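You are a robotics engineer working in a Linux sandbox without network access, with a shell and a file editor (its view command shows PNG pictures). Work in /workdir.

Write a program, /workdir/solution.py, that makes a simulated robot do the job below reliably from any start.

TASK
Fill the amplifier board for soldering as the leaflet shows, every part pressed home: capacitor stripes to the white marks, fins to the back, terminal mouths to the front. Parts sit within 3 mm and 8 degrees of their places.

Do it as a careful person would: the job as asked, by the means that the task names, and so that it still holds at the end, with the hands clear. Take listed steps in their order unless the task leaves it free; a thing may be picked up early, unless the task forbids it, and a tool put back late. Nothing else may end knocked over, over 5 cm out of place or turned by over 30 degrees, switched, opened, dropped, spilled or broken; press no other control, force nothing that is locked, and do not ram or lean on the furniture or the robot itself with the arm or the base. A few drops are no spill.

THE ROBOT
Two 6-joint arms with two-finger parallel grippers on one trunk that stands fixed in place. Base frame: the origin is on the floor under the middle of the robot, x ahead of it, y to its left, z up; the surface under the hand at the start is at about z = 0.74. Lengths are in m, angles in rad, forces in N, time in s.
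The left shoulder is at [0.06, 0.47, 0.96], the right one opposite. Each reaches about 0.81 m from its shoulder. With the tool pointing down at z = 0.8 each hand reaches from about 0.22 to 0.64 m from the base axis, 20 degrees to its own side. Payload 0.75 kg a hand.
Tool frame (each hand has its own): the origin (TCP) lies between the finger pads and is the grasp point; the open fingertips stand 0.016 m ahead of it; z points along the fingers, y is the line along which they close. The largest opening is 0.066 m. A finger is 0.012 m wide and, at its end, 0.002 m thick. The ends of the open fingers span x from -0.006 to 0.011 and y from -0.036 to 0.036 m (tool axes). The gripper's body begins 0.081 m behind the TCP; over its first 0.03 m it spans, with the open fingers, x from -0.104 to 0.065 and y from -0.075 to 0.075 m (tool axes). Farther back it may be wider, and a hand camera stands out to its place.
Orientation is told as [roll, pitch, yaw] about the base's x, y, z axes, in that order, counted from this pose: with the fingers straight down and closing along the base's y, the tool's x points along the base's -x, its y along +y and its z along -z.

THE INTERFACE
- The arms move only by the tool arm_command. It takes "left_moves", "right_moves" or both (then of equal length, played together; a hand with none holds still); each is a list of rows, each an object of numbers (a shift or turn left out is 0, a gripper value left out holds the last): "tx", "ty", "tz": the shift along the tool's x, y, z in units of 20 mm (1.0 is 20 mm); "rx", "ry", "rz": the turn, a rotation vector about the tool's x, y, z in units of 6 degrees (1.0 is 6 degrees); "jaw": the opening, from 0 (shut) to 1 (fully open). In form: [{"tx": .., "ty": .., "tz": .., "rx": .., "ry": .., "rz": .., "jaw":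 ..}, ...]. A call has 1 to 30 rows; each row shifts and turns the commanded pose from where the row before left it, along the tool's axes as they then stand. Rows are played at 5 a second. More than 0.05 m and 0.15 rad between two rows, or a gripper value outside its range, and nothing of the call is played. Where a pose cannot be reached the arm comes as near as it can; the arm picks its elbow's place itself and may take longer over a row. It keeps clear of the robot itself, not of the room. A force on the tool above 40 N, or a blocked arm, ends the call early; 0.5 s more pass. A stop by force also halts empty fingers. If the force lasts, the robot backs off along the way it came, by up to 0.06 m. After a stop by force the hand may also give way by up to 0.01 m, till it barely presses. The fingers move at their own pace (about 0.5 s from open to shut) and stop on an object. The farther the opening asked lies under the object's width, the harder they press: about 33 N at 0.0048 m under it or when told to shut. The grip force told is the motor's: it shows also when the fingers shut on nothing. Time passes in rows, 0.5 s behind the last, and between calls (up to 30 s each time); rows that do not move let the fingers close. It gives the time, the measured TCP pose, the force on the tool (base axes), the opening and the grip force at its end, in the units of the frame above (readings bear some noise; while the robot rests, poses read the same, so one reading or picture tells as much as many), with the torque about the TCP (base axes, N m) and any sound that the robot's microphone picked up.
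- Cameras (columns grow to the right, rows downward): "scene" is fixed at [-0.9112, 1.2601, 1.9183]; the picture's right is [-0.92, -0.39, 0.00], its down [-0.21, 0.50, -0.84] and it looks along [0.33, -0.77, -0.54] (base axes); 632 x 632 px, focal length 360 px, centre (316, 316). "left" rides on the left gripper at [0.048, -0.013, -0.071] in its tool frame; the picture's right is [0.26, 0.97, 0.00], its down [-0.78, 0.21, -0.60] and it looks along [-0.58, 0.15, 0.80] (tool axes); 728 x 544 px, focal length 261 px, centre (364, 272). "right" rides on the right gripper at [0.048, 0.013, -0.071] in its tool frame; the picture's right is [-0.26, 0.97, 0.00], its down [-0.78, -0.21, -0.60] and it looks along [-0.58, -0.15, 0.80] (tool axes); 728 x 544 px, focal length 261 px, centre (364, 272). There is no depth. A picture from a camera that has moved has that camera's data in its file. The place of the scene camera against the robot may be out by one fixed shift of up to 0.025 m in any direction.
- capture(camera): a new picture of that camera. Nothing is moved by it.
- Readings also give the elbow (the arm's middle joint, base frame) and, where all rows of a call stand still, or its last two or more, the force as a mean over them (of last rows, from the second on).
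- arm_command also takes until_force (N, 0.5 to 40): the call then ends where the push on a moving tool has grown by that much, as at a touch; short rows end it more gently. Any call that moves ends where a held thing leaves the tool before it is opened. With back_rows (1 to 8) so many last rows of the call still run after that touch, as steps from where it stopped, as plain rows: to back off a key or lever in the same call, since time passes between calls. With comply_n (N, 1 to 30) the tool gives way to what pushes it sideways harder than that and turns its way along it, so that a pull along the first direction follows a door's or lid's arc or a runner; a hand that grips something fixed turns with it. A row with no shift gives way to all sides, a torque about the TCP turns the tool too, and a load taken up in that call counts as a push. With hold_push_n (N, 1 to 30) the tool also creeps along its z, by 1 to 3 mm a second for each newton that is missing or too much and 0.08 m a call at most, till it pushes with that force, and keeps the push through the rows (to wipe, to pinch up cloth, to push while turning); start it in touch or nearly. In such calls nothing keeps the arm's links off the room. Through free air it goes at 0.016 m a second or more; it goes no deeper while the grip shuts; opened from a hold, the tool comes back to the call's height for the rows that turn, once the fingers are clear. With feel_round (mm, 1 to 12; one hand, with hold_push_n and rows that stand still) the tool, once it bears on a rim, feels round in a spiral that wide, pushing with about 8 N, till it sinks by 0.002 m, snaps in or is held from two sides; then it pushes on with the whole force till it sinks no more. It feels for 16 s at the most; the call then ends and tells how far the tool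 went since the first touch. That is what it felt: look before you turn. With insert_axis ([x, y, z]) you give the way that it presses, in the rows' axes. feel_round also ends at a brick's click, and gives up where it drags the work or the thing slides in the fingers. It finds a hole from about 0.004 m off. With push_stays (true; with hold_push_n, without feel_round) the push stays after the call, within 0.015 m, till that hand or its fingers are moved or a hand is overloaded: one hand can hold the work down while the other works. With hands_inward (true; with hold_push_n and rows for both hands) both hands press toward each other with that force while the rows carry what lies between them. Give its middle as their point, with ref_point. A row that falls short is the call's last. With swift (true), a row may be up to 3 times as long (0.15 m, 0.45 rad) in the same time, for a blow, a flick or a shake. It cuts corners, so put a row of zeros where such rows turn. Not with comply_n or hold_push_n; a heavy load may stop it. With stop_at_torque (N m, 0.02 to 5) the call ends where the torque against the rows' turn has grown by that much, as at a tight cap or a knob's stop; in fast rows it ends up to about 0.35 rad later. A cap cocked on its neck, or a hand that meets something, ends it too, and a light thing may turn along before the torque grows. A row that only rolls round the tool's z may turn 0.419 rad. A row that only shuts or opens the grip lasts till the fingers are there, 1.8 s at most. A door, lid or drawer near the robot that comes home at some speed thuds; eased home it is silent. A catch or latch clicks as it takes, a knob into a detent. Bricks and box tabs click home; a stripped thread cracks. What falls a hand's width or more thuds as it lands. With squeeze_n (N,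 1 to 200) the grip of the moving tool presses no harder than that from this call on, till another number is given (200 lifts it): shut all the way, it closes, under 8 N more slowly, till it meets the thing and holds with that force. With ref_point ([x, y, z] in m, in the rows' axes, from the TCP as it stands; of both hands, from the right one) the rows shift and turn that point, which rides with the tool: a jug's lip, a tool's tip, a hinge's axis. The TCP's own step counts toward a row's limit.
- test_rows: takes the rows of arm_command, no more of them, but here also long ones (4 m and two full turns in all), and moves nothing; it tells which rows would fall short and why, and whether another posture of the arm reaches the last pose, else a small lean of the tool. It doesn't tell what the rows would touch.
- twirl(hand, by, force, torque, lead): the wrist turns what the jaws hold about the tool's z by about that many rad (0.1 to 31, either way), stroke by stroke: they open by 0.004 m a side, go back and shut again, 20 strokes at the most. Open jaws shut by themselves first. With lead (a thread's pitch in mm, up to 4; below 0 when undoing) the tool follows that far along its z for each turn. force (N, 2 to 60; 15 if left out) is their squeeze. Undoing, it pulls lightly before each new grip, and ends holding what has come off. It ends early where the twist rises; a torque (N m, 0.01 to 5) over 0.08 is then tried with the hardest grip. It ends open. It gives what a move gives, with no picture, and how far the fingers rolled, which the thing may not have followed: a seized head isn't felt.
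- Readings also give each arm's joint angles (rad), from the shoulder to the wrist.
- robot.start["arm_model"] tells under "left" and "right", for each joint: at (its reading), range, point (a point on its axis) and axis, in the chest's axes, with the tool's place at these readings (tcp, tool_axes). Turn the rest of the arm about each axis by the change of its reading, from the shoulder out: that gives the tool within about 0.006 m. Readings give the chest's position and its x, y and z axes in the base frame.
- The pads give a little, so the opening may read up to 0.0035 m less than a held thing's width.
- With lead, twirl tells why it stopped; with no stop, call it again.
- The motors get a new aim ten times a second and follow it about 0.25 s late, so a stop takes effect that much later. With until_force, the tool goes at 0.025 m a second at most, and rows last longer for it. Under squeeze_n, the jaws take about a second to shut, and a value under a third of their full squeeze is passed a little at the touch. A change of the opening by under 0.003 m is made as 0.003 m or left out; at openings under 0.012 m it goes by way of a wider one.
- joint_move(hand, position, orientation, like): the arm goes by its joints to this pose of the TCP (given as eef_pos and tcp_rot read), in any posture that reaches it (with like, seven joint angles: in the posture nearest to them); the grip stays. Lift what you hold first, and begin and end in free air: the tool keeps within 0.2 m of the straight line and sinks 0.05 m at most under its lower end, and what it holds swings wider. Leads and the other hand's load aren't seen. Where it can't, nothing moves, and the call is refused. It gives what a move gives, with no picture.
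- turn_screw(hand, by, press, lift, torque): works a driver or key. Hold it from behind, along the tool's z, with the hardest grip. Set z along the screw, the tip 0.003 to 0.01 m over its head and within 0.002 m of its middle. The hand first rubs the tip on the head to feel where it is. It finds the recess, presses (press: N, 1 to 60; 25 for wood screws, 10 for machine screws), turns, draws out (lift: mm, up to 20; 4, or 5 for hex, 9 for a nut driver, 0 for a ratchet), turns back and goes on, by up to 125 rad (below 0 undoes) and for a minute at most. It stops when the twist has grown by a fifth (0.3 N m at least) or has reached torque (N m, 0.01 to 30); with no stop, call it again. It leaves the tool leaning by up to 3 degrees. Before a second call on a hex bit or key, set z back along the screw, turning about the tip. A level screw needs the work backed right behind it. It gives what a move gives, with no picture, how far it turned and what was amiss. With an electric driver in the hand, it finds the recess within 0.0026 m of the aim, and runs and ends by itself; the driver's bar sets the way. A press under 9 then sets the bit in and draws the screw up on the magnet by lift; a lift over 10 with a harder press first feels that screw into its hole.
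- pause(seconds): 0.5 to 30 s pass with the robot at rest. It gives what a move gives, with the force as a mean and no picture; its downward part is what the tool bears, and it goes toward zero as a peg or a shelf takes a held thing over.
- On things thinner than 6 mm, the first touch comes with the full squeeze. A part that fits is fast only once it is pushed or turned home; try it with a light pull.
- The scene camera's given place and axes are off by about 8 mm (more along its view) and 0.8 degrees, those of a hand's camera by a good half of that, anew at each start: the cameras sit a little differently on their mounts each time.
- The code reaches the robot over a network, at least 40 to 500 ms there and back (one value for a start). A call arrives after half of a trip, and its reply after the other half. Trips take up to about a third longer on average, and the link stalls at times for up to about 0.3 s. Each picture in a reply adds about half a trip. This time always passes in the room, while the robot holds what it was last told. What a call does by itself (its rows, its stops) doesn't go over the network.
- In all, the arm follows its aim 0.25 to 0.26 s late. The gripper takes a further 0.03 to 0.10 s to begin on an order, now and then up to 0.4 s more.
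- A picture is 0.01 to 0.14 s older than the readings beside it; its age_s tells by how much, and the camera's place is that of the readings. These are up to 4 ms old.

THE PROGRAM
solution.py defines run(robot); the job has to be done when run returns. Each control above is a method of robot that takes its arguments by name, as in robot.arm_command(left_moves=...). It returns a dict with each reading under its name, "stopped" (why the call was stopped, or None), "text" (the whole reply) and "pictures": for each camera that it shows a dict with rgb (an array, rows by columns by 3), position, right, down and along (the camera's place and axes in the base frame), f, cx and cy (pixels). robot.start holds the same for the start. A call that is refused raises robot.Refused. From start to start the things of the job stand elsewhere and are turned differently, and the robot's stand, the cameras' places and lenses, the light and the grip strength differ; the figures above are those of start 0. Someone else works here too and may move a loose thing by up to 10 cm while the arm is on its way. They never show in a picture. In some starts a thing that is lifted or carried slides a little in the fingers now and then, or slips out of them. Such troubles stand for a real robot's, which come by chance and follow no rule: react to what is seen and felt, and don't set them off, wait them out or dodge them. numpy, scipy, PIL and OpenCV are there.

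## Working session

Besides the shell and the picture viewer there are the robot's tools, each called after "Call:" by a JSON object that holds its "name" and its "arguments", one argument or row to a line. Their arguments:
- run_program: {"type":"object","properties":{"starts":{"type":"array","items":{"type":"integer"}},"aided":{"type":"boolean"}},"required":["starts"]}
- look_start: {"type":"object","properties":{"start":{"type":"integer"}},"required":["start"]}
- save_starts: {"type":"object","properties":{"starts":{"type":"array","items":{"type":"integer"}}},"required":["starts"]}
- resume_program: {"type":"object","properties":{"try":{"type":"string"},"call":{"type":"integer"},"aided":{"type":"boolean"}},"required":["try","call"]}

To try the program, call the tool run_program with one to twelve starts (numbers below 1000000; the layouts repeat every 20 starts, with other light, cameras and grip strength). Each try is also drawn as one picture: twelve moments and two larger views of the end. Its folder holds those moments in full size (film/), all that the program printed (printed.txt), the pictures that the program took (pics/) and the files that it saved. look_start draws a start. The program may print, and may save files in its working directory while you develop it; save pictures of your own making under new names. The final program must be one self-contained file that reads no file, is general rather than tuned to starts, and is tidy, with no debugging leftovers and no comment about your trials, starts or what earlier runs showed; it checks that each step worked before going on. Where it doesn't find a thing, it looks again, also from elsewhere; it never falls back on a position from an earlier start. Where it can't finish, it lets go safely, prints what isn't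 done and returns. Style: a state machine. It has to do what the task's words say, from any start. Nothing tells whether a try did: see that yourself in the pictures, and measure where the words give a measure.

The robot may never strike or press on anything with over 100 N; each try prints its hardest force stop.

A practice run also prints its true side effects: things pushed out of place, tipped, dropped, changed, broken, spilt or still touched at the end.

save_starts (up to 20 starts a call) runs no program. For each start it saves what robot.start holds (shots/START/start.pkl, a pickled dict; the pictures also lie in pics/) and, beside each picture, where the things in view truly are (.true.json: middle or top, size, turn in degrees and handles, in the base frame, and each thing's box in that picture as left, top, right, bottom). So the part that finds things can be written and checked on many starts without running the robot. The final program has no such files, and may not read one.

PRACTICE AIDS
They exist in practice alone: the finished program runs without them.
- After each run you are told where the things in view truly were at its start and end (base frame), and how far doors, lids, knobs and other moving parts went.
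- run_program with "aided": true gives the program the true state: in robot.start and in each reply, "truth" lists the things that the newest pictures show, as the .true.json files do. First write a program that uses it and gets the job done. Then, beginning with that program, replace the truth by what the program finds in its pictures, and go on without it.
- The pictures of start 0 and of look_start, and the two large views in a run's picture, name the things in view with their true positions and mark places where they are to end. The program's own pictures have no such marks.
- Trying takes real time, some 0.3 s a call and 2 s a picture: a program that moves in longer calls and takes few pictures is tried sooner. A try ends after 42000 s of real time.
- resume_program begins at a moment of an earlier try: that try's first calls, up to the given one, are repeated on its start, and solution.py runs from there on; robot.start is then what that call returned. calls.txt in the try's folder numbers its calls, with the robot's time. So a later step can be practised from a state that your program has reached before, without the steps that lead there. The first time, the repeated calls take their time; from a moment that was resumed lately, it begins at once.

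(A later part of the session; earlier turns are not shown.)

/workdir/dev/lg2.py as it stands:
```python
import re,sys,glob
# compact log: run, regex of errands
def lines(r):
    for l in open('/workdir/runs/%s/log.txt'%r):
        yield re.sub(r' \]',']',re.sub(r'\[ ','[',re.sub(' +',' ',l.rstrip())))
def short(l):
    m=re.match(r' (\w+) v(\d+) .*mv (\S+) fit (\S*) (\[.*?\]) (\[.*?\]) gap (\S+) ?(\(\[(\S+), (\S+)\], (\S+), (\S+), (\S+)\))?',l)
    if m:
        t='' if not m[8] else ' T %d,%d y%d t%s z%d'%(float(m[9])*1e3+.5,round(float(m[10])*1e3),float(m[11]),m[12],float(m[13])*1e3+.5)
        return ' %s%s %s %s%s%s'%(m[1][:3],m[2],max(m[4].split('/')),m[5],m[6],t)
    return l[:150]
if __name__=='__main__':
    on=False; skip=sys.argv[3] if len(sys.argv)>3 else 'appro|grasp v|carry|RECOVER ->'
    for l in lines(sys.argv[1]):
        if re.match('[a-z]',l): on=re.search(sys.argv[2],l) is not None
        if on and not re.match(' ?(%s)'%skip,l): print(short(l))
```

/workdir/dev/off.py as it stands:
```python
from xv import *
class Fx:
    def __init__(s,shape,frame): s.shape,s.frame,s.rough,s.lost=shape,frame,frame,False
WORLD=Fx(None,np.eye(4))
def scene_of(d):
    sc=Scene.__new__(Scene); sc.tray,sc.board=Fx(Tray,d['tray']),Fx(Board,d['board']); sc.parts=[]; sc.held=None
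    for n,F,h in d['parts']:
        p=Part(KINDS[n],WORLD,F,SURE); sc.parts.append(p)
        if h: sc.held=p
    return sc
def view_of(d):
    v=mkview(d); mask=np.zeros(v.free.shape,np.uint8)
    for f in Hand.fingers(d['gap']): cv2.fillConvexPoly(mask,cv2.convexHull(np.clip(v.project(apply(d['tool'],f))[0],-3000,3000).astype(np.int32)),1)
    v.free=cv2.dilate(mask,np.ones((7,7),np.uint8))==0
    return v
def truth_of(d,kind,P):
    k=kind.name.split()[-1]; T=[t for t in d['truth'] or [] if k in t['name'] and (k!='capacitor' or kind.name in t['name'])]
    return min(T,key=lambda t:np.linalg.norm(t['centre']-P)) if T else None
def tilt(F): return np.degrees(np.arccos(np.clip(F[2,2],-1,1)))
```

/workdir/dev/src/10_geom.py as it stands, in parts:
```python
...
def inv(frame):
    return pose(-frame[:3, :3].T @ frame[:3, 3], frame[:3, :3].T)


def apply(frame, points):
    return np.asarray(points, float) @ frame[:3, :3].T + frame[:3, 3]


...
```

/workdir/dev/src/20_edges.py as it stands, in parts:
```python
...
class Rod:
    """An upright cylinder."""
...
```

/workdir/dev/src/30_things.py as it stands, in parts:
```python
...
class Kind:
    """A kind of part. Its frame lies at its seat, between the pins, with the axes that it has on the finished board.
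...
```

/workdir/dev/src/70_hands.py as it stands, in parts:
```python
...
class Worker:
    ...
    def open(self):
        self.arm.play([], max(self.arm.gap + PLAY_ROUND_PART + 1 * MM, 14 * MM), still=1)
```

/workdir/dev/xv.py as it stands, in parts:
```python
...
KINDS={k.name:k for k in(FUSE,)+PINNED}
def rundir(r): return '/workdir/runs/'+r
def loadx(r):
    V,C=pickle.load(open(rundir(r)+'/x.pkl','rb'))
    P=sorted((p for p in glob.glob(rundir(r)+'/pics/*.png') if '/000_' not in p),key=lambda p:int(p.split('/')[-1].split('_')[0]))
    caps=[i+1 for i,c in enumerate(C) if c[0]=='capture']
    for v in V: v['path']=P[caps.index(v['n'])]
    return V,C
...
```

Call:
{"name": "run_program", "arguments": {
  "starts": [200,201,202,203,204,205,206,207,208,209],
  "aided": true
}}

```text
start 200: the program ran to its end; ended at 1072 s after 739 calls; force stops 0; side effects: none; picture: runs/026_start200/film.png
truly, at the start (base frame, m): big capacitor middle [0.64, 0.21, 0.782], turned -90.0 degrees; big capacitor middle [0.64, 0.35, 0.782], turned 90.0 degrees; medium capacitor middle [0.565, 0.21, 0.777], turned -90.0 degrees; medium capacitor middle [0.64, -0.35, 0.777], turned -90.0 degrees; slim capacitor middle [0.49, 0.28, 0.773], turned 90.0 degrees; cement resistor middle [0.49, 0.21, 0.774], turned -90.0 degrees; cement resistor middle [0.565, 0.28, 0.774], turned -90.0 degrees; copper coil middle [0.565, 0.35, 0.772], turned -90.0 degrees; copper coil middle [0.565, -0.21, 0.772], turned -90.0 degrees; finned transistor middle [0.645, 0.28, 0.777], turned -90.0 degrees; finned transistor middle [0.645, -0.21, 0.777], turned -90.0 degrees; speaker relay middle [0.64, -0.28, 0.774], turned 90.0 degrees; bridge rectifier middle [0.49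, 0.35, 0.772], turned -90.0 degrees; terminal block middle [0.49, -0.21, 0.771], turned -90.0 degrees; terminal block middle [0.565, -0.28, 0.771], turned 90.0 degrees; cartridge fuse middle [0.459, 0.045, 0.764], turned -90.0 degrees
truly, at the end (base frame, m): big capacitor middle [0.64, 0.21, 0.782], turned -90.0 degrees; big capacitor middle [0.64, 0.35, 0.782], turned 90.0 degrees; medium capacitor middle [0.589, -0.127, 0.801], turned -90.0 degrees; medium capacitor middle [0.64, -0.35, 0.777], turned -90.0 degrees; copper coil middle [0.683, 0.076, 0.761], turned -165.0 degrees; copper coil middle [0.467, -0.169, 0.761], turned 178.0 degrees; finned transistor middle [0.645, 0.28, 0.777], turned -90.0 degrees; finned transistor middle [0.645, -0.21, 0.777], turned -90.0 degrees; speaker relay middle [0.603, -0.278, 0.758], turned 40.0 degrees; bridge rectifier middle [0.573, 0.112, 0.799], turned -90.0 degrees; terminal block middle [0.532, -0.242, 0.758], turned 49.0 degrees; cartridge fuse middle [0.53, 0.115, 0.801], turned -90.0 degrees; cartridge fuse middle [0.53, 0.064, 0.801], turned -90.0 degrees
Not pressed home: terminal block, terminal block, relay, coil, coil, resistor, resistor, medium capacitor, medium capacitor, transistor, transistor, big capacitor, big capacitor.
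calls 739 time 1809

start 201: the program ran to its end; ended at 1367 s after 971 calls; force stops 0; side effects: none; picture: runs/026_start201/film.png
truly, at the start (base frame, m): big capacitor middle [0.64, 0.21, 0.782], turned -90.0 degrees; big capacitor middle [0.64, 0.35, 0.782], turned 90.0 degrees; medium capacitor middle [0.565, 0.21, 0.777], turned -90.0 degrees; medium capacitor middle [0.64, -0.35, 0.777], turned -90.0 degrees; slim capacitor middle [0.49, 0.28, 0.773], turned 90.0 degrees; cement resistor middle [0.49, 0.21, 0.774], turned -90.0 degrees; cement resistor middle [0.565, 0.28, 0.774], turned -90.0 degrees; cement resistor middle [0.49, -0.28, 0.774], turned -90.0 degrees; cement resistor middle [0.565, -0.35, 0.774], turned -90.0 degrees; copper coil middle [0.565, 0.35, 0.772], turned -90.0 degrees; copper coil middle [0.565, -0.21, 0.772], turned -90.0 degrees; finned transistor middle [0.645, 0.28, 0.777], turned -90.0 degrees; finned transistor middle [0.645, -0.21, 0.777], turned -90.0 degrees; speaker relay middle [0.64, -0.28, 0.774], turned 90.0 degrees; bridge rectifier middle [0.49, 0.35, 0.772], turned -90.0 degrees; terminal block middle [0.49, -0.21, 0.771], turned -90.0 degrees
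truly, at the end (base frame, m): big capacitor middle [0.641, 0.152, 0.774], turned -102.0 degrees; big capacitor middle [0.6, 0.248, 0.767], turned 1.0 degrees; medium capacitor middle [0.53, 0.019, 0.805], turned -90.0 degrees; medium capacitor middle [0.616, 0.023, 0.805], turned -90.0 degrees; slim capacitor middle [0.573, 0.063, 0.801], turned -90.0 degrees; slim capacitor middle [0.529, -0.014, 0.801], turned -90.0 degrees; cement resistor middle [0.573, 0.029, 0.802], turned -90.0 degrees; cement resistor middle [0.516, -0.197, 0.762], turned -90.0 degrees; cement resistor middle [0.572, -0.065, 0.802], turned -90.0 degrees; copper coil middle [0.529, -0.046, 0.799], turned -90.0 degrees; copper coil middle [0.572, -0.107, 0.8], turned -90.0 degrees; finned transistor middle [0.669, 0.0, 0.765], turned -32.0 degrees; finned transistor middle [0.661, 0.029, 0.76], turned 95.0 degrees; speaker relay middle [0.565, -0.327, 0.779], turned -177.0 degrees; bridge rectifier middle [0.573, 0.111, 0.799], turned -90.0 degrees; terminal block middle [0.529, -0.081, 0.798], turned -90.0 degrees
grasp: a finger stands on the big capacitor
Not pressed home: relay, resistor, resistor, transistor, transistor, big capacitor, big capacitor.
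calls 971 time 2557

start 202: the program ran to its end; ended at 1069 s after 655 calls; force stops 0; side effects: none; picture: runs/026_start202/film.png
truly, at the start (base frame, m): big capacitor middle [0.64, 0.21, 0.782], turned -90.0 degrees; big capacitor middle [0.64, 0.35, 0.782], turned 90.0 degrees; medium capacitor middle [0.565, 0.21, 0.777], turned -90.0 degrees; medium capacitor middle [0.64, -0.35, 0.777], turned -90.0 degrees; slim capacitor middle [0.49, 0.28, 0.773], turned 90.0 degrees; cement resistor middle [0.49, 0.21, 0.774], turned -90.0 degrees; cement resistor middle [0.565, 0.28, 0.774], turned -90.0 degrees; cement resistor middle [0.49, -0.28, 0.774], turned -90.0 degrees; copper coil middle [0.565, 0.35, 0.772], turned -90.0 degrees; copper coil middle [0.565, -0.21, 0.772], turned -90.0 degrees; finned transistor middle [0.645, 0.28, 0.777], turned -90.0 degrees; finned transistor middle [0.645, -0.21, 0.777], turned -90.0 degrees; speaker relay middle [0.64, -0.28, 0.774], turned 90.0 degrees; bridge rectifier middle [0.49, 0.35, 0.772], turned -90.0 degrees; terminal block middle [0.49, -0.21, 0.771], turned -90.0 degrees; terminal block middle [0.565, -0.28, 0.771], turned 90.0 degrees
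truly, at the end (base frame, m): big capacitor middle [0.64, 0.21, 0.782], turned -90.0 degrees; big capacitor middle [0.64, 0.35, 0.782], turned 90.0 degrees; medium capacitor middle [0.565, 0.21, 0.777], turned -90.0 degrees; medium capacitor middle [0.64, -0.35, 0.777], turned -90.0 degrees; slim capacitor middle [0.54, 0.222, 0.759], turned 168.0 degrees; slim capacitor middle [0.49, -0.35, 0.773], turned -90.0 degrees; cement resistor middle [0.572, -0.032, 0.802], turned -90.0 degrees; copper coil middle [0.592, 0.21, 0.761], turned 180.0 degrees; finned transistor middle [0.645, 0.28, 0.777], turned -90.0 degrees; finned transistor middle [0.645, -0.21, 0.777], turned -90.0 degrees; speaker relay middle [0.617, -0.301, 0.767], turned 0.0 degrees; bridge rectifier middle [0.536, 0.296, 0.755], turned -90.0 degrees; terminal block middle [0.491, -0.149, 0.762], turned 9.0 degrees; terminal block middle [0.529, -0.114, 0.798], turned -90.0 degrees; cartridge fuse middle [0.53, 0.116, 0.801], turned -90.0 degrees; cartridge fuse middle [0.521, 0.069, 0.799], turned -50.0 degrees
insert: the fuse is held so that the hand has no room at its seat
Not pressed home: fuse, terminal block, relay, rectifier, coil, coil, resistor, slim capacitor, slim capacitor, medium capacitor, medium capacitor, transistor, transistor, big capacitor, big capacitor.
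calls 655 time 1760

start 203: the program ran to its end; ended at 1804 s after 1061 calls; force stops 0; side effects: none; picture: runs/026_start203/film.png
truly, at the start (base frame, m): big capacitor middle [0.64, 0.21, 0.782], turned -90.0 degrees; big capacitor middle [0.64, 0.35, 0.782], turned 90.0 degrees; medium capacitor middle [0.565, 0.21, 0.777], turned -90.0 degrees; medium capacitor middle [0.64, -0.35, 0.777], turned -90.0 degrees; slim capacitor middle [0.49, 0.28, 0.773], turned 90.0 degrees; cement resistor middle [0.49, 0.21, 0.774], turned -90.0 degrees; cement resistor middle [0.565, 0.28, 0.774], turned -90.0 degrees; copper coil middle [0.565, 0.35, 0.772], turned -90.0 degrees; copper coil middle [0.565, -0.21, 0.772], turned -90.0 degrees; finned transistor middle [0.645, 0.28, 0.777], turned -90.0 degrees; finned transistor middle [0.645, -0.21, 0.777], turned -90.0 degrees; speaker relay middle [0.64, -0.28, 0.774], turned 90.0 degrees; terminal block middle [0.49, -0.21, 0.771], turned -90.0 degrees; terminal block middle [0.565, -0.28, 0.771], turned 90.0 degrees; cartridge fuse middle [0.459, 0.045, 0.764], turned -90.0 degrees; cartridge fuse middle [0.459, -0.045, 0.764], turned -90.0 degrees
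truly, at the end (base frame, m): big capacitor middle [0.727, 0.105, 0.765], turned -93.0 degrees; big capacitor middle [0.565, 0.33, 0.782], turned -90.0 degrees; medium capacitor middle [0.615, 0.023, 0.805], turned -90.0 degrees; slim capacitor middle [0.573, 0.063, 0.801], turned -90.0 degrees; cement resistor middle [0.564, 0.131, 0.799], turned -6.0 degrees; cement resistor middle [0.593, 0.151, 0.8], turned -100.0 degrees; cement resistor middle [0.572, -0.033, 0.802], turned -90.0 degrees; copper coil middle [0.529, -0.046, 0.799], turned -90.0 degrees; speaker relay middle [0.642, -0.252, 0.779], turned -178.0 degrees; bridge rectifier middle [0.573, 0.111, 0.799], turned -90.0 degrees; terminal block middle [0.515, -0.124, 0.798], turned 19.0 degrees
Not pressed home: terminal block, terminal block, relay, resistor, resistor, resistor, medium capacitor, transistor, big capacitor, big capacitor.
calls 1061 time 3182

start 204: the program ran to its end; ended at 1058 s after 568 calls; force stops 0; side effects: none; picture: runs/026_start204/film.png
truly, at the start (base frame, m): big capacitor middle [0.64, 0.21, 0.782], turned -90.0 degrees; big capacitor middle [0.64, 0.35, 0.782], turned 90.0 degrees; medium capacitor middle [0.565, 0.21, 0.777], turned -90.0 degrees; medium capacitor middle [0.64, -0.35, 0.777], turned -90.0 degrees; slim capacitor middle [0.49, 0.28, 0.773], turned 90.0 degrees; cement resistor middle [0.49, 0.21, 0.774], turned -90.0 degrees; cement resistor middle [0.565, 0.28, 0.774], turned -90.0 degrees; cement resistor middle [0.49, -0.28, 0.774], turned -90.0 degrees; cement resistor middle [0.565, -0.35, 0.774], turned -90.0 degrees; copper coil middle [0.565, 0.35, 0.772], turned -90.0 degrees; copper coil middle [0.565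, -0.21, 0.772], turned -90.0 degrees; finned transistor middle [0.645, 0.28, 0.777], turned -90.0 degrees; finned transistor middle [0.645, -0.21, 0.777], turned -90.0 degrees; speaker relay middle [0.64, -0.28, 0.774], turned 90.0 degrees; bridge rectifier middle [0.49, 0.35, 0.772], turned -90.0 degrees; terminal block middle [0.49, -0.21, 0.771], turned -90.0 degrees
truly, at the end (base frame, m): big capacitor middle [0.64, 0.21, 0.782], turned -90.0 degrees; big capacitor middle [0.64, 0.35, 0.782], turned 90.0 degrees; medium capacitor middle [0.565, 0.21, 0.777], turned -90.0 degrees; medium capacitor middle [0.64, -0.35, 0.777], turned -90.0 degrees; slim capacitor middle [0.49, 0.28, 0.773], turned 90.0 degrees; slim capacitor middle [0.49, -0.35, 0.773], turned -90.0 degrees; cement resistor middle [0.615, 0.189, 0.757], turned 8.0 degrees; cement resistor middle [0.565, -0.35, 0.774], turned -90.0 degrees; copper coil middle [0.609, 0.261, 0.761], turned -92.0 degrees; finned transistor middle [0.645, 0.28, 0.777], turned -90.0 degrees; bridge rectifier middle [0.571, 0.176, 0.772], turned -90.0 degrees; terminal block middle [0.497, -0.106, 0.762], turned -174.0 degrees; cartridge fuse middle [0.514, 0.097, 0.797], turned -90.0 degrees; cartridge fuse middle [0.531, 0.063, 0.801], turned -90.0 degrees
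insert: the arm was stopped
Not pressed home: fuse, terminal block, terminal block, relay, rectifier, coil, coil, resistor, resistor, resistor, resistor, slim capacitor, slim capacitor, medium capacitor, medium capacitor, transistor, transistor, big capacitor, big capacitor.
calls 568 time 1603

start 205: the program ran to its end; ended at 2370 s after 1330 calls; force stops 0; side effects: none; picture: runs/026_start205/film.png
truly, at the start (base frame, m): big capacitor middle [0.64, 0.21, 0.782], turned -90.0 degrees; big capacitor middle [0.64, 0.35, 0.782], turned 90.0 degrees; medium capacitor middle [0.565, 0.21, 0.777], turned -90.0 degrees; medium capacitor middle [0.64, -0.35, 0.777], turned -90.0 degrees; slim capacitor middle [0.49, 0.28, 0.773], turned 90.0 degrees; cement resistor middle [0.49, 0.21, 0.774], turned -90.0 degrees; cement resistor middle [0.565, 0.28, 0.774], turned -90.0 degrees; cement resistor middle [0.49, -0.28, 0.774], turned -90.0 degrees; cement resistor middle [0.565, -0.35, 0.774], turned -90.0 degrees; copper coil middle [0.565, 0.35, 0.772], turned -90.0 degrees; copper coil middle [0.565, -0.21, 0.772], turned -90.0 degrees; finned transistor middle [0.645, 0.28, 0.777], turned -90.0 degrees; finned transistor middle [0.645, -0.21, 0.777], turned -90.0 degrees; speaker relay middle [0.64, -0.28, 0.774], turned 90.0 degrees; bridge rectifier middle [0.49, 0.35, 0.772], turned -90.0 degrees; terminal block middle [0.49, -0.21, 0.771], turned -90.0 degrees
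truly, at the end (base frame, m): big capacitor middle [0.64, 0.21, 0.782], turned -90.0 degrees; big capacitor middle [0.64, 0.35, 0.782], turned 90.0 degrees; medium capacitor middle [0.616, 0.022, 0.805], turned -90.0 degrees; medium capacitor middle [0.53, 0.018, 0.805], turned -90.0 degrees; slim capacitor middle [0.485, 0.256, 0.771], turned 118.0 degrees; slim capacitor middle [0.49, -0.35, 0.773], turned -90.0 degrees; cement resistor middle [0.573, 0.028, 0.802], turned -90.0 degrees; cement resistor middle [0.601, 0.117, 0.797], turned 24.0 degrees; cement resistor middle [0.573, -0.066, 0.802], turned -90.0 degrees; copper coil middle [0.573, -0.109, 0.799], turned -90.0 degrees; finned transistor middle [0.476, -0.052, 0.768], turned -102.0 degrees; speaker relay middle [0.432, -0.13, 0.758], turned -90.0 degrees; terminal block middle [0.519, -0.132, 0.798], turned 7.0 degrees; cartridge fuse middle [0.53, 0.113, 0.801], turned -90.0 degrees; cartridge fuse middle [0.517, 0.082, 0.757], turned 95.0 degrees
grasp: the fuse is held so that the hand has no room at its seat
set_down: the relay is held so that the hand has no room at its seat
insert: the resistor is held so that the hand has no room at its seat
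grasp: the fingers don't get down to the resistor
grasp: the fingers don't get down to the slim capacitor
stock: the arm was stopped on its way
Not pressed home: fuse, terminal block, terminal block, relay, rectifier, coil, resistor, resistor, slim capacitor, slim capacitor, transistor, big capacitor, big capacitor.
calls 1330 time 3941

start 206: the program ran to its end; ended at 1653 s after 1038 calls; force stops 0; side effects: none; picture: runs/026_start206/film.png
truly, at the start (base frame, m): big capacitor middle [0.64, 0.21, 0.782], turned -90.0 degrees; big capacitor middle [0.64, 0.35, 0.782], turned 90.0 degrees; medium capacitor middle [0.565, 0.21, 0.777], turned -90.0 degrees; slim capacitor middle [0.49, 0.28, 0.773], turned 90.0 degrees; slim capacitor middle [0.49, -0.35, 0.773], turned -90.0 degrees; cement resistor middle [0.49, 0.21, 0.774], turned -90.0 degrees; cement resistor middle [0.565, 0.28, 0.774], turned -90.0 degrees; copper coil middle [0.565, 0.35, 0.772], turned -90.0 degrees; copper coil middle [0.565, -0.21, 0.772], turned -90.0 degrees; finned transistor middle [0.645, 0.28, 0.777], turned -90.0 degrees; bridge rectifier middle [0.49, 0.35, 0.772], turned -90.0 degrees; terminal block middle [0.49, -0.21, 0.771], turned -90.0 degrees; terminal block middle [0.565, -0.28, 0.771], turned 90.0 degrees; cartridge fuse middle [0.459, 0.045, 0.764], turned -90.0 degrees; cartridge fuse middle [0.459, -0.045, 0.764], turned -90.0 degrees; work shorts middle [0.428, -0.82, 0.743], its own corners (two of the hem, then the upper outer ends) [[0.19, -0.503, 0.746], [0.191, -1.137, 0.746], [0.67, -1.018, 0.747], [0.669, -0.625, 0.751]], the middle of its top edge [0.67, -0.82, 0.742], 100% lying open
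truly, at the end (base frame, m): big capacitor middle [0.673, 0.102, 0.767], turned 113.0 degrees; big capacitor middle [0.606, 0.351, 0.767], turned 91.0 degrees; medium capacitor middle [0.614, 0.025, 0.805], turned -90.0 degrees; medium capacitor middle [0.528, 0.02, 0.805], turned -90.0 degrees; slim capacitor middle [0.528, -0.013, 0.801], turned -90.0 degrees; cement resistor middle [0.571, -0.001, 0.802], turned -90.0 degrees; cement resistor middle [0.555, 0.033, 0.799], turned -80.0 degrees; cement resistor middle [0.571, -0.032, 0.802], turned -90.0 degrees; copper coil middle [0.528, -0.045, 0.799], turned -90.0 degrees; copper coil middle [0.571, -0.106, 0.8], turned -90.0 degrees; finned transistor middle [0.669, 0.226, 0.768], turned -137.0 degrees; finned transistor middle [0.617, -0.062, 0.805], turned -90.0 degrees; bridge rectifier middle [0.604, 0.122, 0.795], turned -136.0 degrees; terminal block middle [0.552, -0.116, 0.798], turned -122.0 degrees; terminal block middle [0.528, -0.115, 0.798], turned -90.0 degrees; cartridge fuse middle [0.529, 0.115, 0.801], turned -90.0 degrees
release: the resistor isn't seen where it was left
Not pressed home: terminal block, rectifier, resistor, resistor, slim capacitor, transistor, big capacitor, big capacitor.
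calls 1038 time 3077

start 207: the program ran to its end; ended at 1526 s after 1003 calls; force stops 0; side effects: none; picture: runs/026_start207/film.png
truly, at the start (base frame, m): big capacitor middle [0.64, 0.21, 0.782], turned -90.0 degrees; big capacitor middle [0.64, 0.35, 0.782], turned 90.0 degrees; medium capacitor middle [0.565, 0.21, 0.777], turned -90.0 degrees; medium capacitor middle [0.64, -0.35, 0.777], turned -90.0 degrees; slim capacitor middle [0.49, 0.28, 0.773], turned 90.0 degrees; cement resistor middle [0.49, 0.21, 0.774], turned -90.0 degrees; cement resistor middle [0.565, 0.28, 0.774], turned -90.0 degrees; cement resistor middle [0.49, -0.28, 0.774], turned -90.0 degrees; copper coil middle [0.565, 0.35, 0.772], turned -90.0 degrees; copper coil middle [0.565, -0.21, 0.772], turned -90.0 degrees; finned transistor middle [0.645, 0.28, 0.777], turned -90.0 degrees; finned transistor middle [0.645, -0.21, 0.777], turned -90.0 degrees; speaker relay middle [0.64, -0.28, 0.774], turned 90.0 degrees; terminal block middle [0.49, -0.21, 0.771], turned -90.0 degrees; terminal block middle [0.565, -0.28, 0.771], turned 90.0 degrees; cartridge fuse middle [0.459, 0.045, 0.764], turned -90.0 degrees
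truly, at the end (base frame, m): big capacitor middle [0.615, 0.067, 0.81], turned -90.0 degrees; big capacitor middle [0.616, 0.114, 0.81], turned -90.0 degrees; medium capacitor middle [0.615, 0.023, 0.805], turned -90.0 degrees; medium capacitor middle [0.529, 0.019, 0.805], turned -90.0 degrees; slim capacitor middle [0.572, 0.064, 0.801], turned -90.0 degrees; slim capacitor middle [0.528, -0.013, 0.801], turned -90.0 degrees; cement resistor middle [0.571, -0.002, 0.802], turned -90.0 degrees; cement resistor middle [0.597, 0.188, 0.757], turned -92.0 degrees; cement resistor middle [0.571, -0.033, 0.802], turned -90.0 degrees; cement resistor middle [0.571, -0.064, 0.802], turned -90.0 degrees; copper coil middle [0.454, -0.103, 0.766], turned -89.0 degrees; copper coil middle [0.571, -0.107, 0.799], turned -90.0 degrees; finned transistor middle [0.654, 0.173, 0.766], turned 89.0 degrees; finned transistor middle [0.617, -0.063, 0.805], turned -90.0 degrees; speaker relay middle [0.614, -0.111, 0.801], turned -90.0 degrees; bridge rectifier middle [0.563, 0.176, 0.763], turned -90.0 degrees
Not pressed home: fuse, rectifier, coil, resistor, transistor.
calls 1003 time 3013

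start 208: the program ran to its end; ended at 1292 s after 851 calls; force stops 0; side effects: none; picture: runs/026_start208/film.png
truly, at the start (base frame, m): big capacitor middle [0.64, 0.21, 0.782], turned -90.0 degrees; big capacitor middle [0.64, 0.35, 0.782], turned 90.0 degrees; medium capacitor middle [0.565, 0.21, 0.777], turned -90.0 degrees; medium capacitor middle [0.64, -0.35, 0.777], turned -90.0 degrees; slim capacitor middle [0.49, 0.28, 0.773], turned 90.0 degrees; cement resistor middle [0.49, 0.21, 0.774], turned -90.0 degrees; cement resistor middle [0.565, 0.28, 0.774], turned -90.0 degrees; cement resistor middle [0.49, -0.28, 0.774], turned -90.0 degrees; copper coil middle [0.565, 0.35, 0.772], turned -90.0 degrees; copper coil middle [0.565, -0.21, 0.772], turned -90.0 degrees; finned transistor middle [0.645, 0.28, 0.777], turned -90.0 degrees; finned transistor middle [0.645, -0.21, 0.777], turned -90.0 degrees; speaker relay middle [0.64, -0.28, 0.774], turned 90.0 degrees; bridge rectifier middle [0.49, 0.35, 0.772], turned -90.0 degrees; terminal block middle [0.49, -0.21, 0.771], turned -90.0 degrees; terminal block middle [0.565, -0.28, 0.771], turned 90.0 degrees
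truly, at the end (base frame, m): big capacitor middle [0.64, 0.21, 0.782], turned -90.0 degrees; big capacitor middle [0.64, 0.35, 0.782], turned 90.0 degrees; medium capacitor middle [0.616, 0.025, 0.805], turned -90.0 degrees; medium capacitor middle [0.664, -0.349, 0.77], turned -90.0 degrees; slim capacitor middle [0.534, -0.196, 0.759], turned 117.0 degrees; cement resistor middle [0.573, 0.031, 0.802], turned -90.0 degrees; cement resistor middle [0.573, 0.0, 0.802], turned -90.0 degrees; cement resistor middle [0.489, -0.279, 0.774], turned -90.0 degrees; cement resistor middle [0.623, -0.122, 0.797], turned -34.0 degrees; copper coil middle [0.53, -0.044, 0.799], turned -90.0 degrees; copper coil middle [0.559, -0.143, 0.804], turned -90.0 degrees; finned transistor middle [0.645, -0.21, 0.777], turned -90.0 degrees; speaker relay middle [0.671, -0.296, 0.768], turned 81.0 degrees; terminal block middle [0.553, -0.095, 0.798], turned -88.0 degrees; terminal block middle [0.53, -0.115, 0.798], turned -90.0 degrees
insert: the rectifier doesn't go in
Not pressed home: terminal block, relay, coil, resistor, resistor, slim capacitor, slim capacitor, medium capacitor, transistor, transistor, big capacitor, big capacitor.
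calls 851 time 2416

start 209: the program ran to its end; ended at 1421 s after 854 calls; force stops 0; side effects: none; picture: runs/026_start209/film.png
truly, at the start (base frame, m): big capacitor middle [0.64, 0.21, 0.782], turned -90.0 degrees; big capacitor middle [0.64, 0.35, 0.782], turned 90.0 degrees; medium capacitor middle [0.565, 0.21, 0.777], turned -90.0 degrees; medium capacitor middle [0.64, -0.35, 0.777], turned -90.0 degrees; slim capacitor middle [0.49, 0.28, 0.773], turned 90.0 degrees; slim capacitor middle [0.49, -0.35, 0.773], turned -90.0 degrees; cement resistor middle [0.49, 0.21, 0.774], turned -90.0 degrees; cement resistor middle [0.565, 0.28, 0.774], turned -90.0 degrees; copper coil middle [0.565, 0.35, 0.772], turned -90.0 degrees; copper coil middle [0.565, -0.21, 0.772], turned -90.0 degrees; finned transistor middle [0.645, 0.28, 0.777], turned -90.0 degrees; finned transistor middle [0.645, -0.21, 0.777], turned -90.0 degrees; speaker relay middle [0.64, -0.28, 0.774], turned 90.0 degrees; terminal block middle [0.49, -0.21, 0.771], turned -90.0 degrees; terminal block middle [0.565, -0.28, 0.771], turned 90.0 degrees; cartridge fuse middle [0.459, -0.045, 0.764], turned -90.0 degrees
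truly, at the end (base frame, m): big capacitor middle [0.64, 0.21, 0.782], turned -90.0 degrees; big capacitor middle [0.64, 0.35, 0.782], turned 90.0 degrees; medium capacitor middle [0.64, -0.35, 0.777], turned -90.0 degrees; slim capacitor middle [0.571, 0.067, 0.801], turned -90.0 degrees; cement resistor middle [0.537, 0.181, 0.759], turned -168.0 degrees; finned transistor middle [0.645, 0.28, 0.777], turned -90.0 degrees; finned transistor middle [0.645, -0.21, 0.777], turned -90.0 degrees; speaker relay middle [0.591, -0.279, 0.763], turned 90.0 degrees; terminal block middle [0.51, -0.123, 0.798], turned 14.0 degrees; cartridge fuse middle [0.529, 0.117, 0.801], turned -90.0 degrees; cartridge fuse middle [0.529, 0.066, 0.801], turned -90.0 degrees
Not pressed home: terminal block, terminal block, relay, rectifier, coil, coil, resistor, slim capacitor, medium capacitor, medium capacitor, transistor, transistor, big capacitor, big capacitor.
calls 854 time 2393
```

```bash
cd /workdir/dev; cat > dr.py <<'E'
from off import *
import os
KINDS['blob']=Kind('blob',(),[Rod(1,0,1)])
RUNS=sorted(r for r in os.listdir('/workdir/runs') if r.startswith('026_'))
def drops(r): return pickle.load(open(rundir(r)+'/drops.pkl','rb'))
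if __name__=='__main__':
    for r in RUNS:
        V,C=loadx(r); out=[]
        for i,d in enumerate(drops(r)):
            t=d.get('t2') or d['t']
            if not t: out.append('%d %s NONE'%(i,d['kind'][:4])); continue
            T=V[d['v0']]['tray']; p=apply(inv(T),t['centre'])*1e3; l=apply(inv(T),d['lost'][:3,3])*1e3
            out.append('%d %s %d,%d,%d t%d d%d n%d'%(i,d['kind'][:4],*p,t['tilt'],np.hypot(*(p-l)[:2]),d['v2']-d['v1']))
        print(r[-3:],' | '.join(out))
E
python3 dr.py; grep -h "left the tool" ../runs/026*/log.txt | wc -l
```

```text
200 0 term -35,-245,4 t90 d134 n6 | 1 term -32,-217,11 t180 d38 n6 | 2 rela 34,-281,4 t90 d20 n6 | 3 coil -100,-172,7 t90 d116 n6 | 4 coil 31,101,47 t90 d94 n7 | 5 resi -133,213,3 t90 d93 n6 | 6 resi 46,248,3 t90 d24 n6 | 7 medi 21,-130,47 t90 d202 n7
201 0 rela 6,-322,24 t90 d19 n6 | 1 resi -72,141,4 t90 d47 n6 | 2 resi -43,-191,7 t109 d77 n6 | 3 tran 100,32,5 t90 d70 n3 | 4 tran 109,4,10 t121 d83 n4 | 5 big  80,156,19 t28 d69 n6 | 6 big  39,252,12 t90 d119 n6
202 0 fuse -35,63,49 t133 d50 n7 | 1 term -69,-148,8 t90 d75 n6 | 2 rela 56,-300,13 t90 d13 n6 | 3 rect -23,296,6 t56 d59 n6 | 4 coil 10,-230,20 t90 d110 n6 | 5 coil 31,210,7 t90 d108 n6 | 6 resi 65,-169,5 t90 d57 n7 | 7 slim -20,222,5 t90 d18 n6
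203 0 term -50,-123,43 t90 d44 n7 | 1 rela 78,-248,24 t90 d30 n7 | 2 resi -2,136,45 t90 d68 n7 | 3 resi 26,153,45 t90 d67 n7 | 4 resi 17,-130,45 t94 d44 n7 | 5 medi 22,-259,17 t132 d82 n6 | 6 tran -120,46,11 t90 d31 n6 | 7 big  160,108,10 t57 d118 n4
204 0 fuse -59,98,43 t11 d29 n7 | 1 term -75,-104,7 t90 d48 n7 | 2 term 39,-259,3 t90 d46 n7 | 3 rela 48,-174,11 t90 d27 n7 | 4 rect -2,177,18 t26 d67 n7 | 5 coil -55,-204,13 t130 d78 n6 | 6 coil 35,262,6 t90 d61 n7 | 7 resi 41,190,2 t90 d38 n7
205 0 fuse -81,35,2 t3 d55 n7 | 1 term -49,-132,43 t90 d51 n7 | 2 rect -38,277,0 t90 d80 n6 | 3 coil -36,-33,46 t90 d17 n7 | 4 resi 34,117,42 t90 d33 n7 | 5 resi 23,-108,53 t26 d48 n7 | 6 slim -81,257,17 t90 d25 n6 | 7 tran -90,-52,13 t68 d75 n6
206 0 term -14,-115,44 t90 d34 n7 | 1 rect 38,125,43 t94 d35 n7 | 2 resi 27,-173,3 t90 d61 n7 | 3 slim -128,278,5 t90 d69 n6 | 4 tran 102,225,14 t105 d85 n7 | 5 big  40,351,13 t90 d24 n6 | 6 big  107,102,13 t90 d60 n7
207 0 fuse -67,82,3 t11 d48 n6 | 1 rect -8,184,12 t107 d52 n6 | 2 coil -111,-101,12 t180 d95 n7 | 3 resi 31,190,3 t90 d55 n6 | 4 tran 89,175,12 t90 d147 n7
208 0 term -12,-91,43 t90 d26 n7 | 1 rela 106,-290,13 t180 d45 n7 | 2 coil -6,-137,49 t90 d38 n7 | 3 resi -75,-274,19 t0 d57 n6 | 4 resi 57,-116,42 t90 d43 n7 | 5 slim -151,256,4 t90 d89 n6 | 6 slim -31,-191,4 t90 d78 n6 | 7 medi 99,-343,15 t121 d36 n7
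209 0 term -57,-134,44 t90 d58 n7 | 1 term -57,-134,44 t90 d137 n6 | 2 rela 20,-292,9 t106 d51 n6 | 3 rect -68,339,18 t0 d53 n6 | 4 coil 6,337,18 t0 d439 n6 | 5 resi -24,169,5 t90 d50 n6 | 6 slim -35,-261,8 t58 d82 n6 | 7 medi 68,-363,23 t0 d549 n7
0
```

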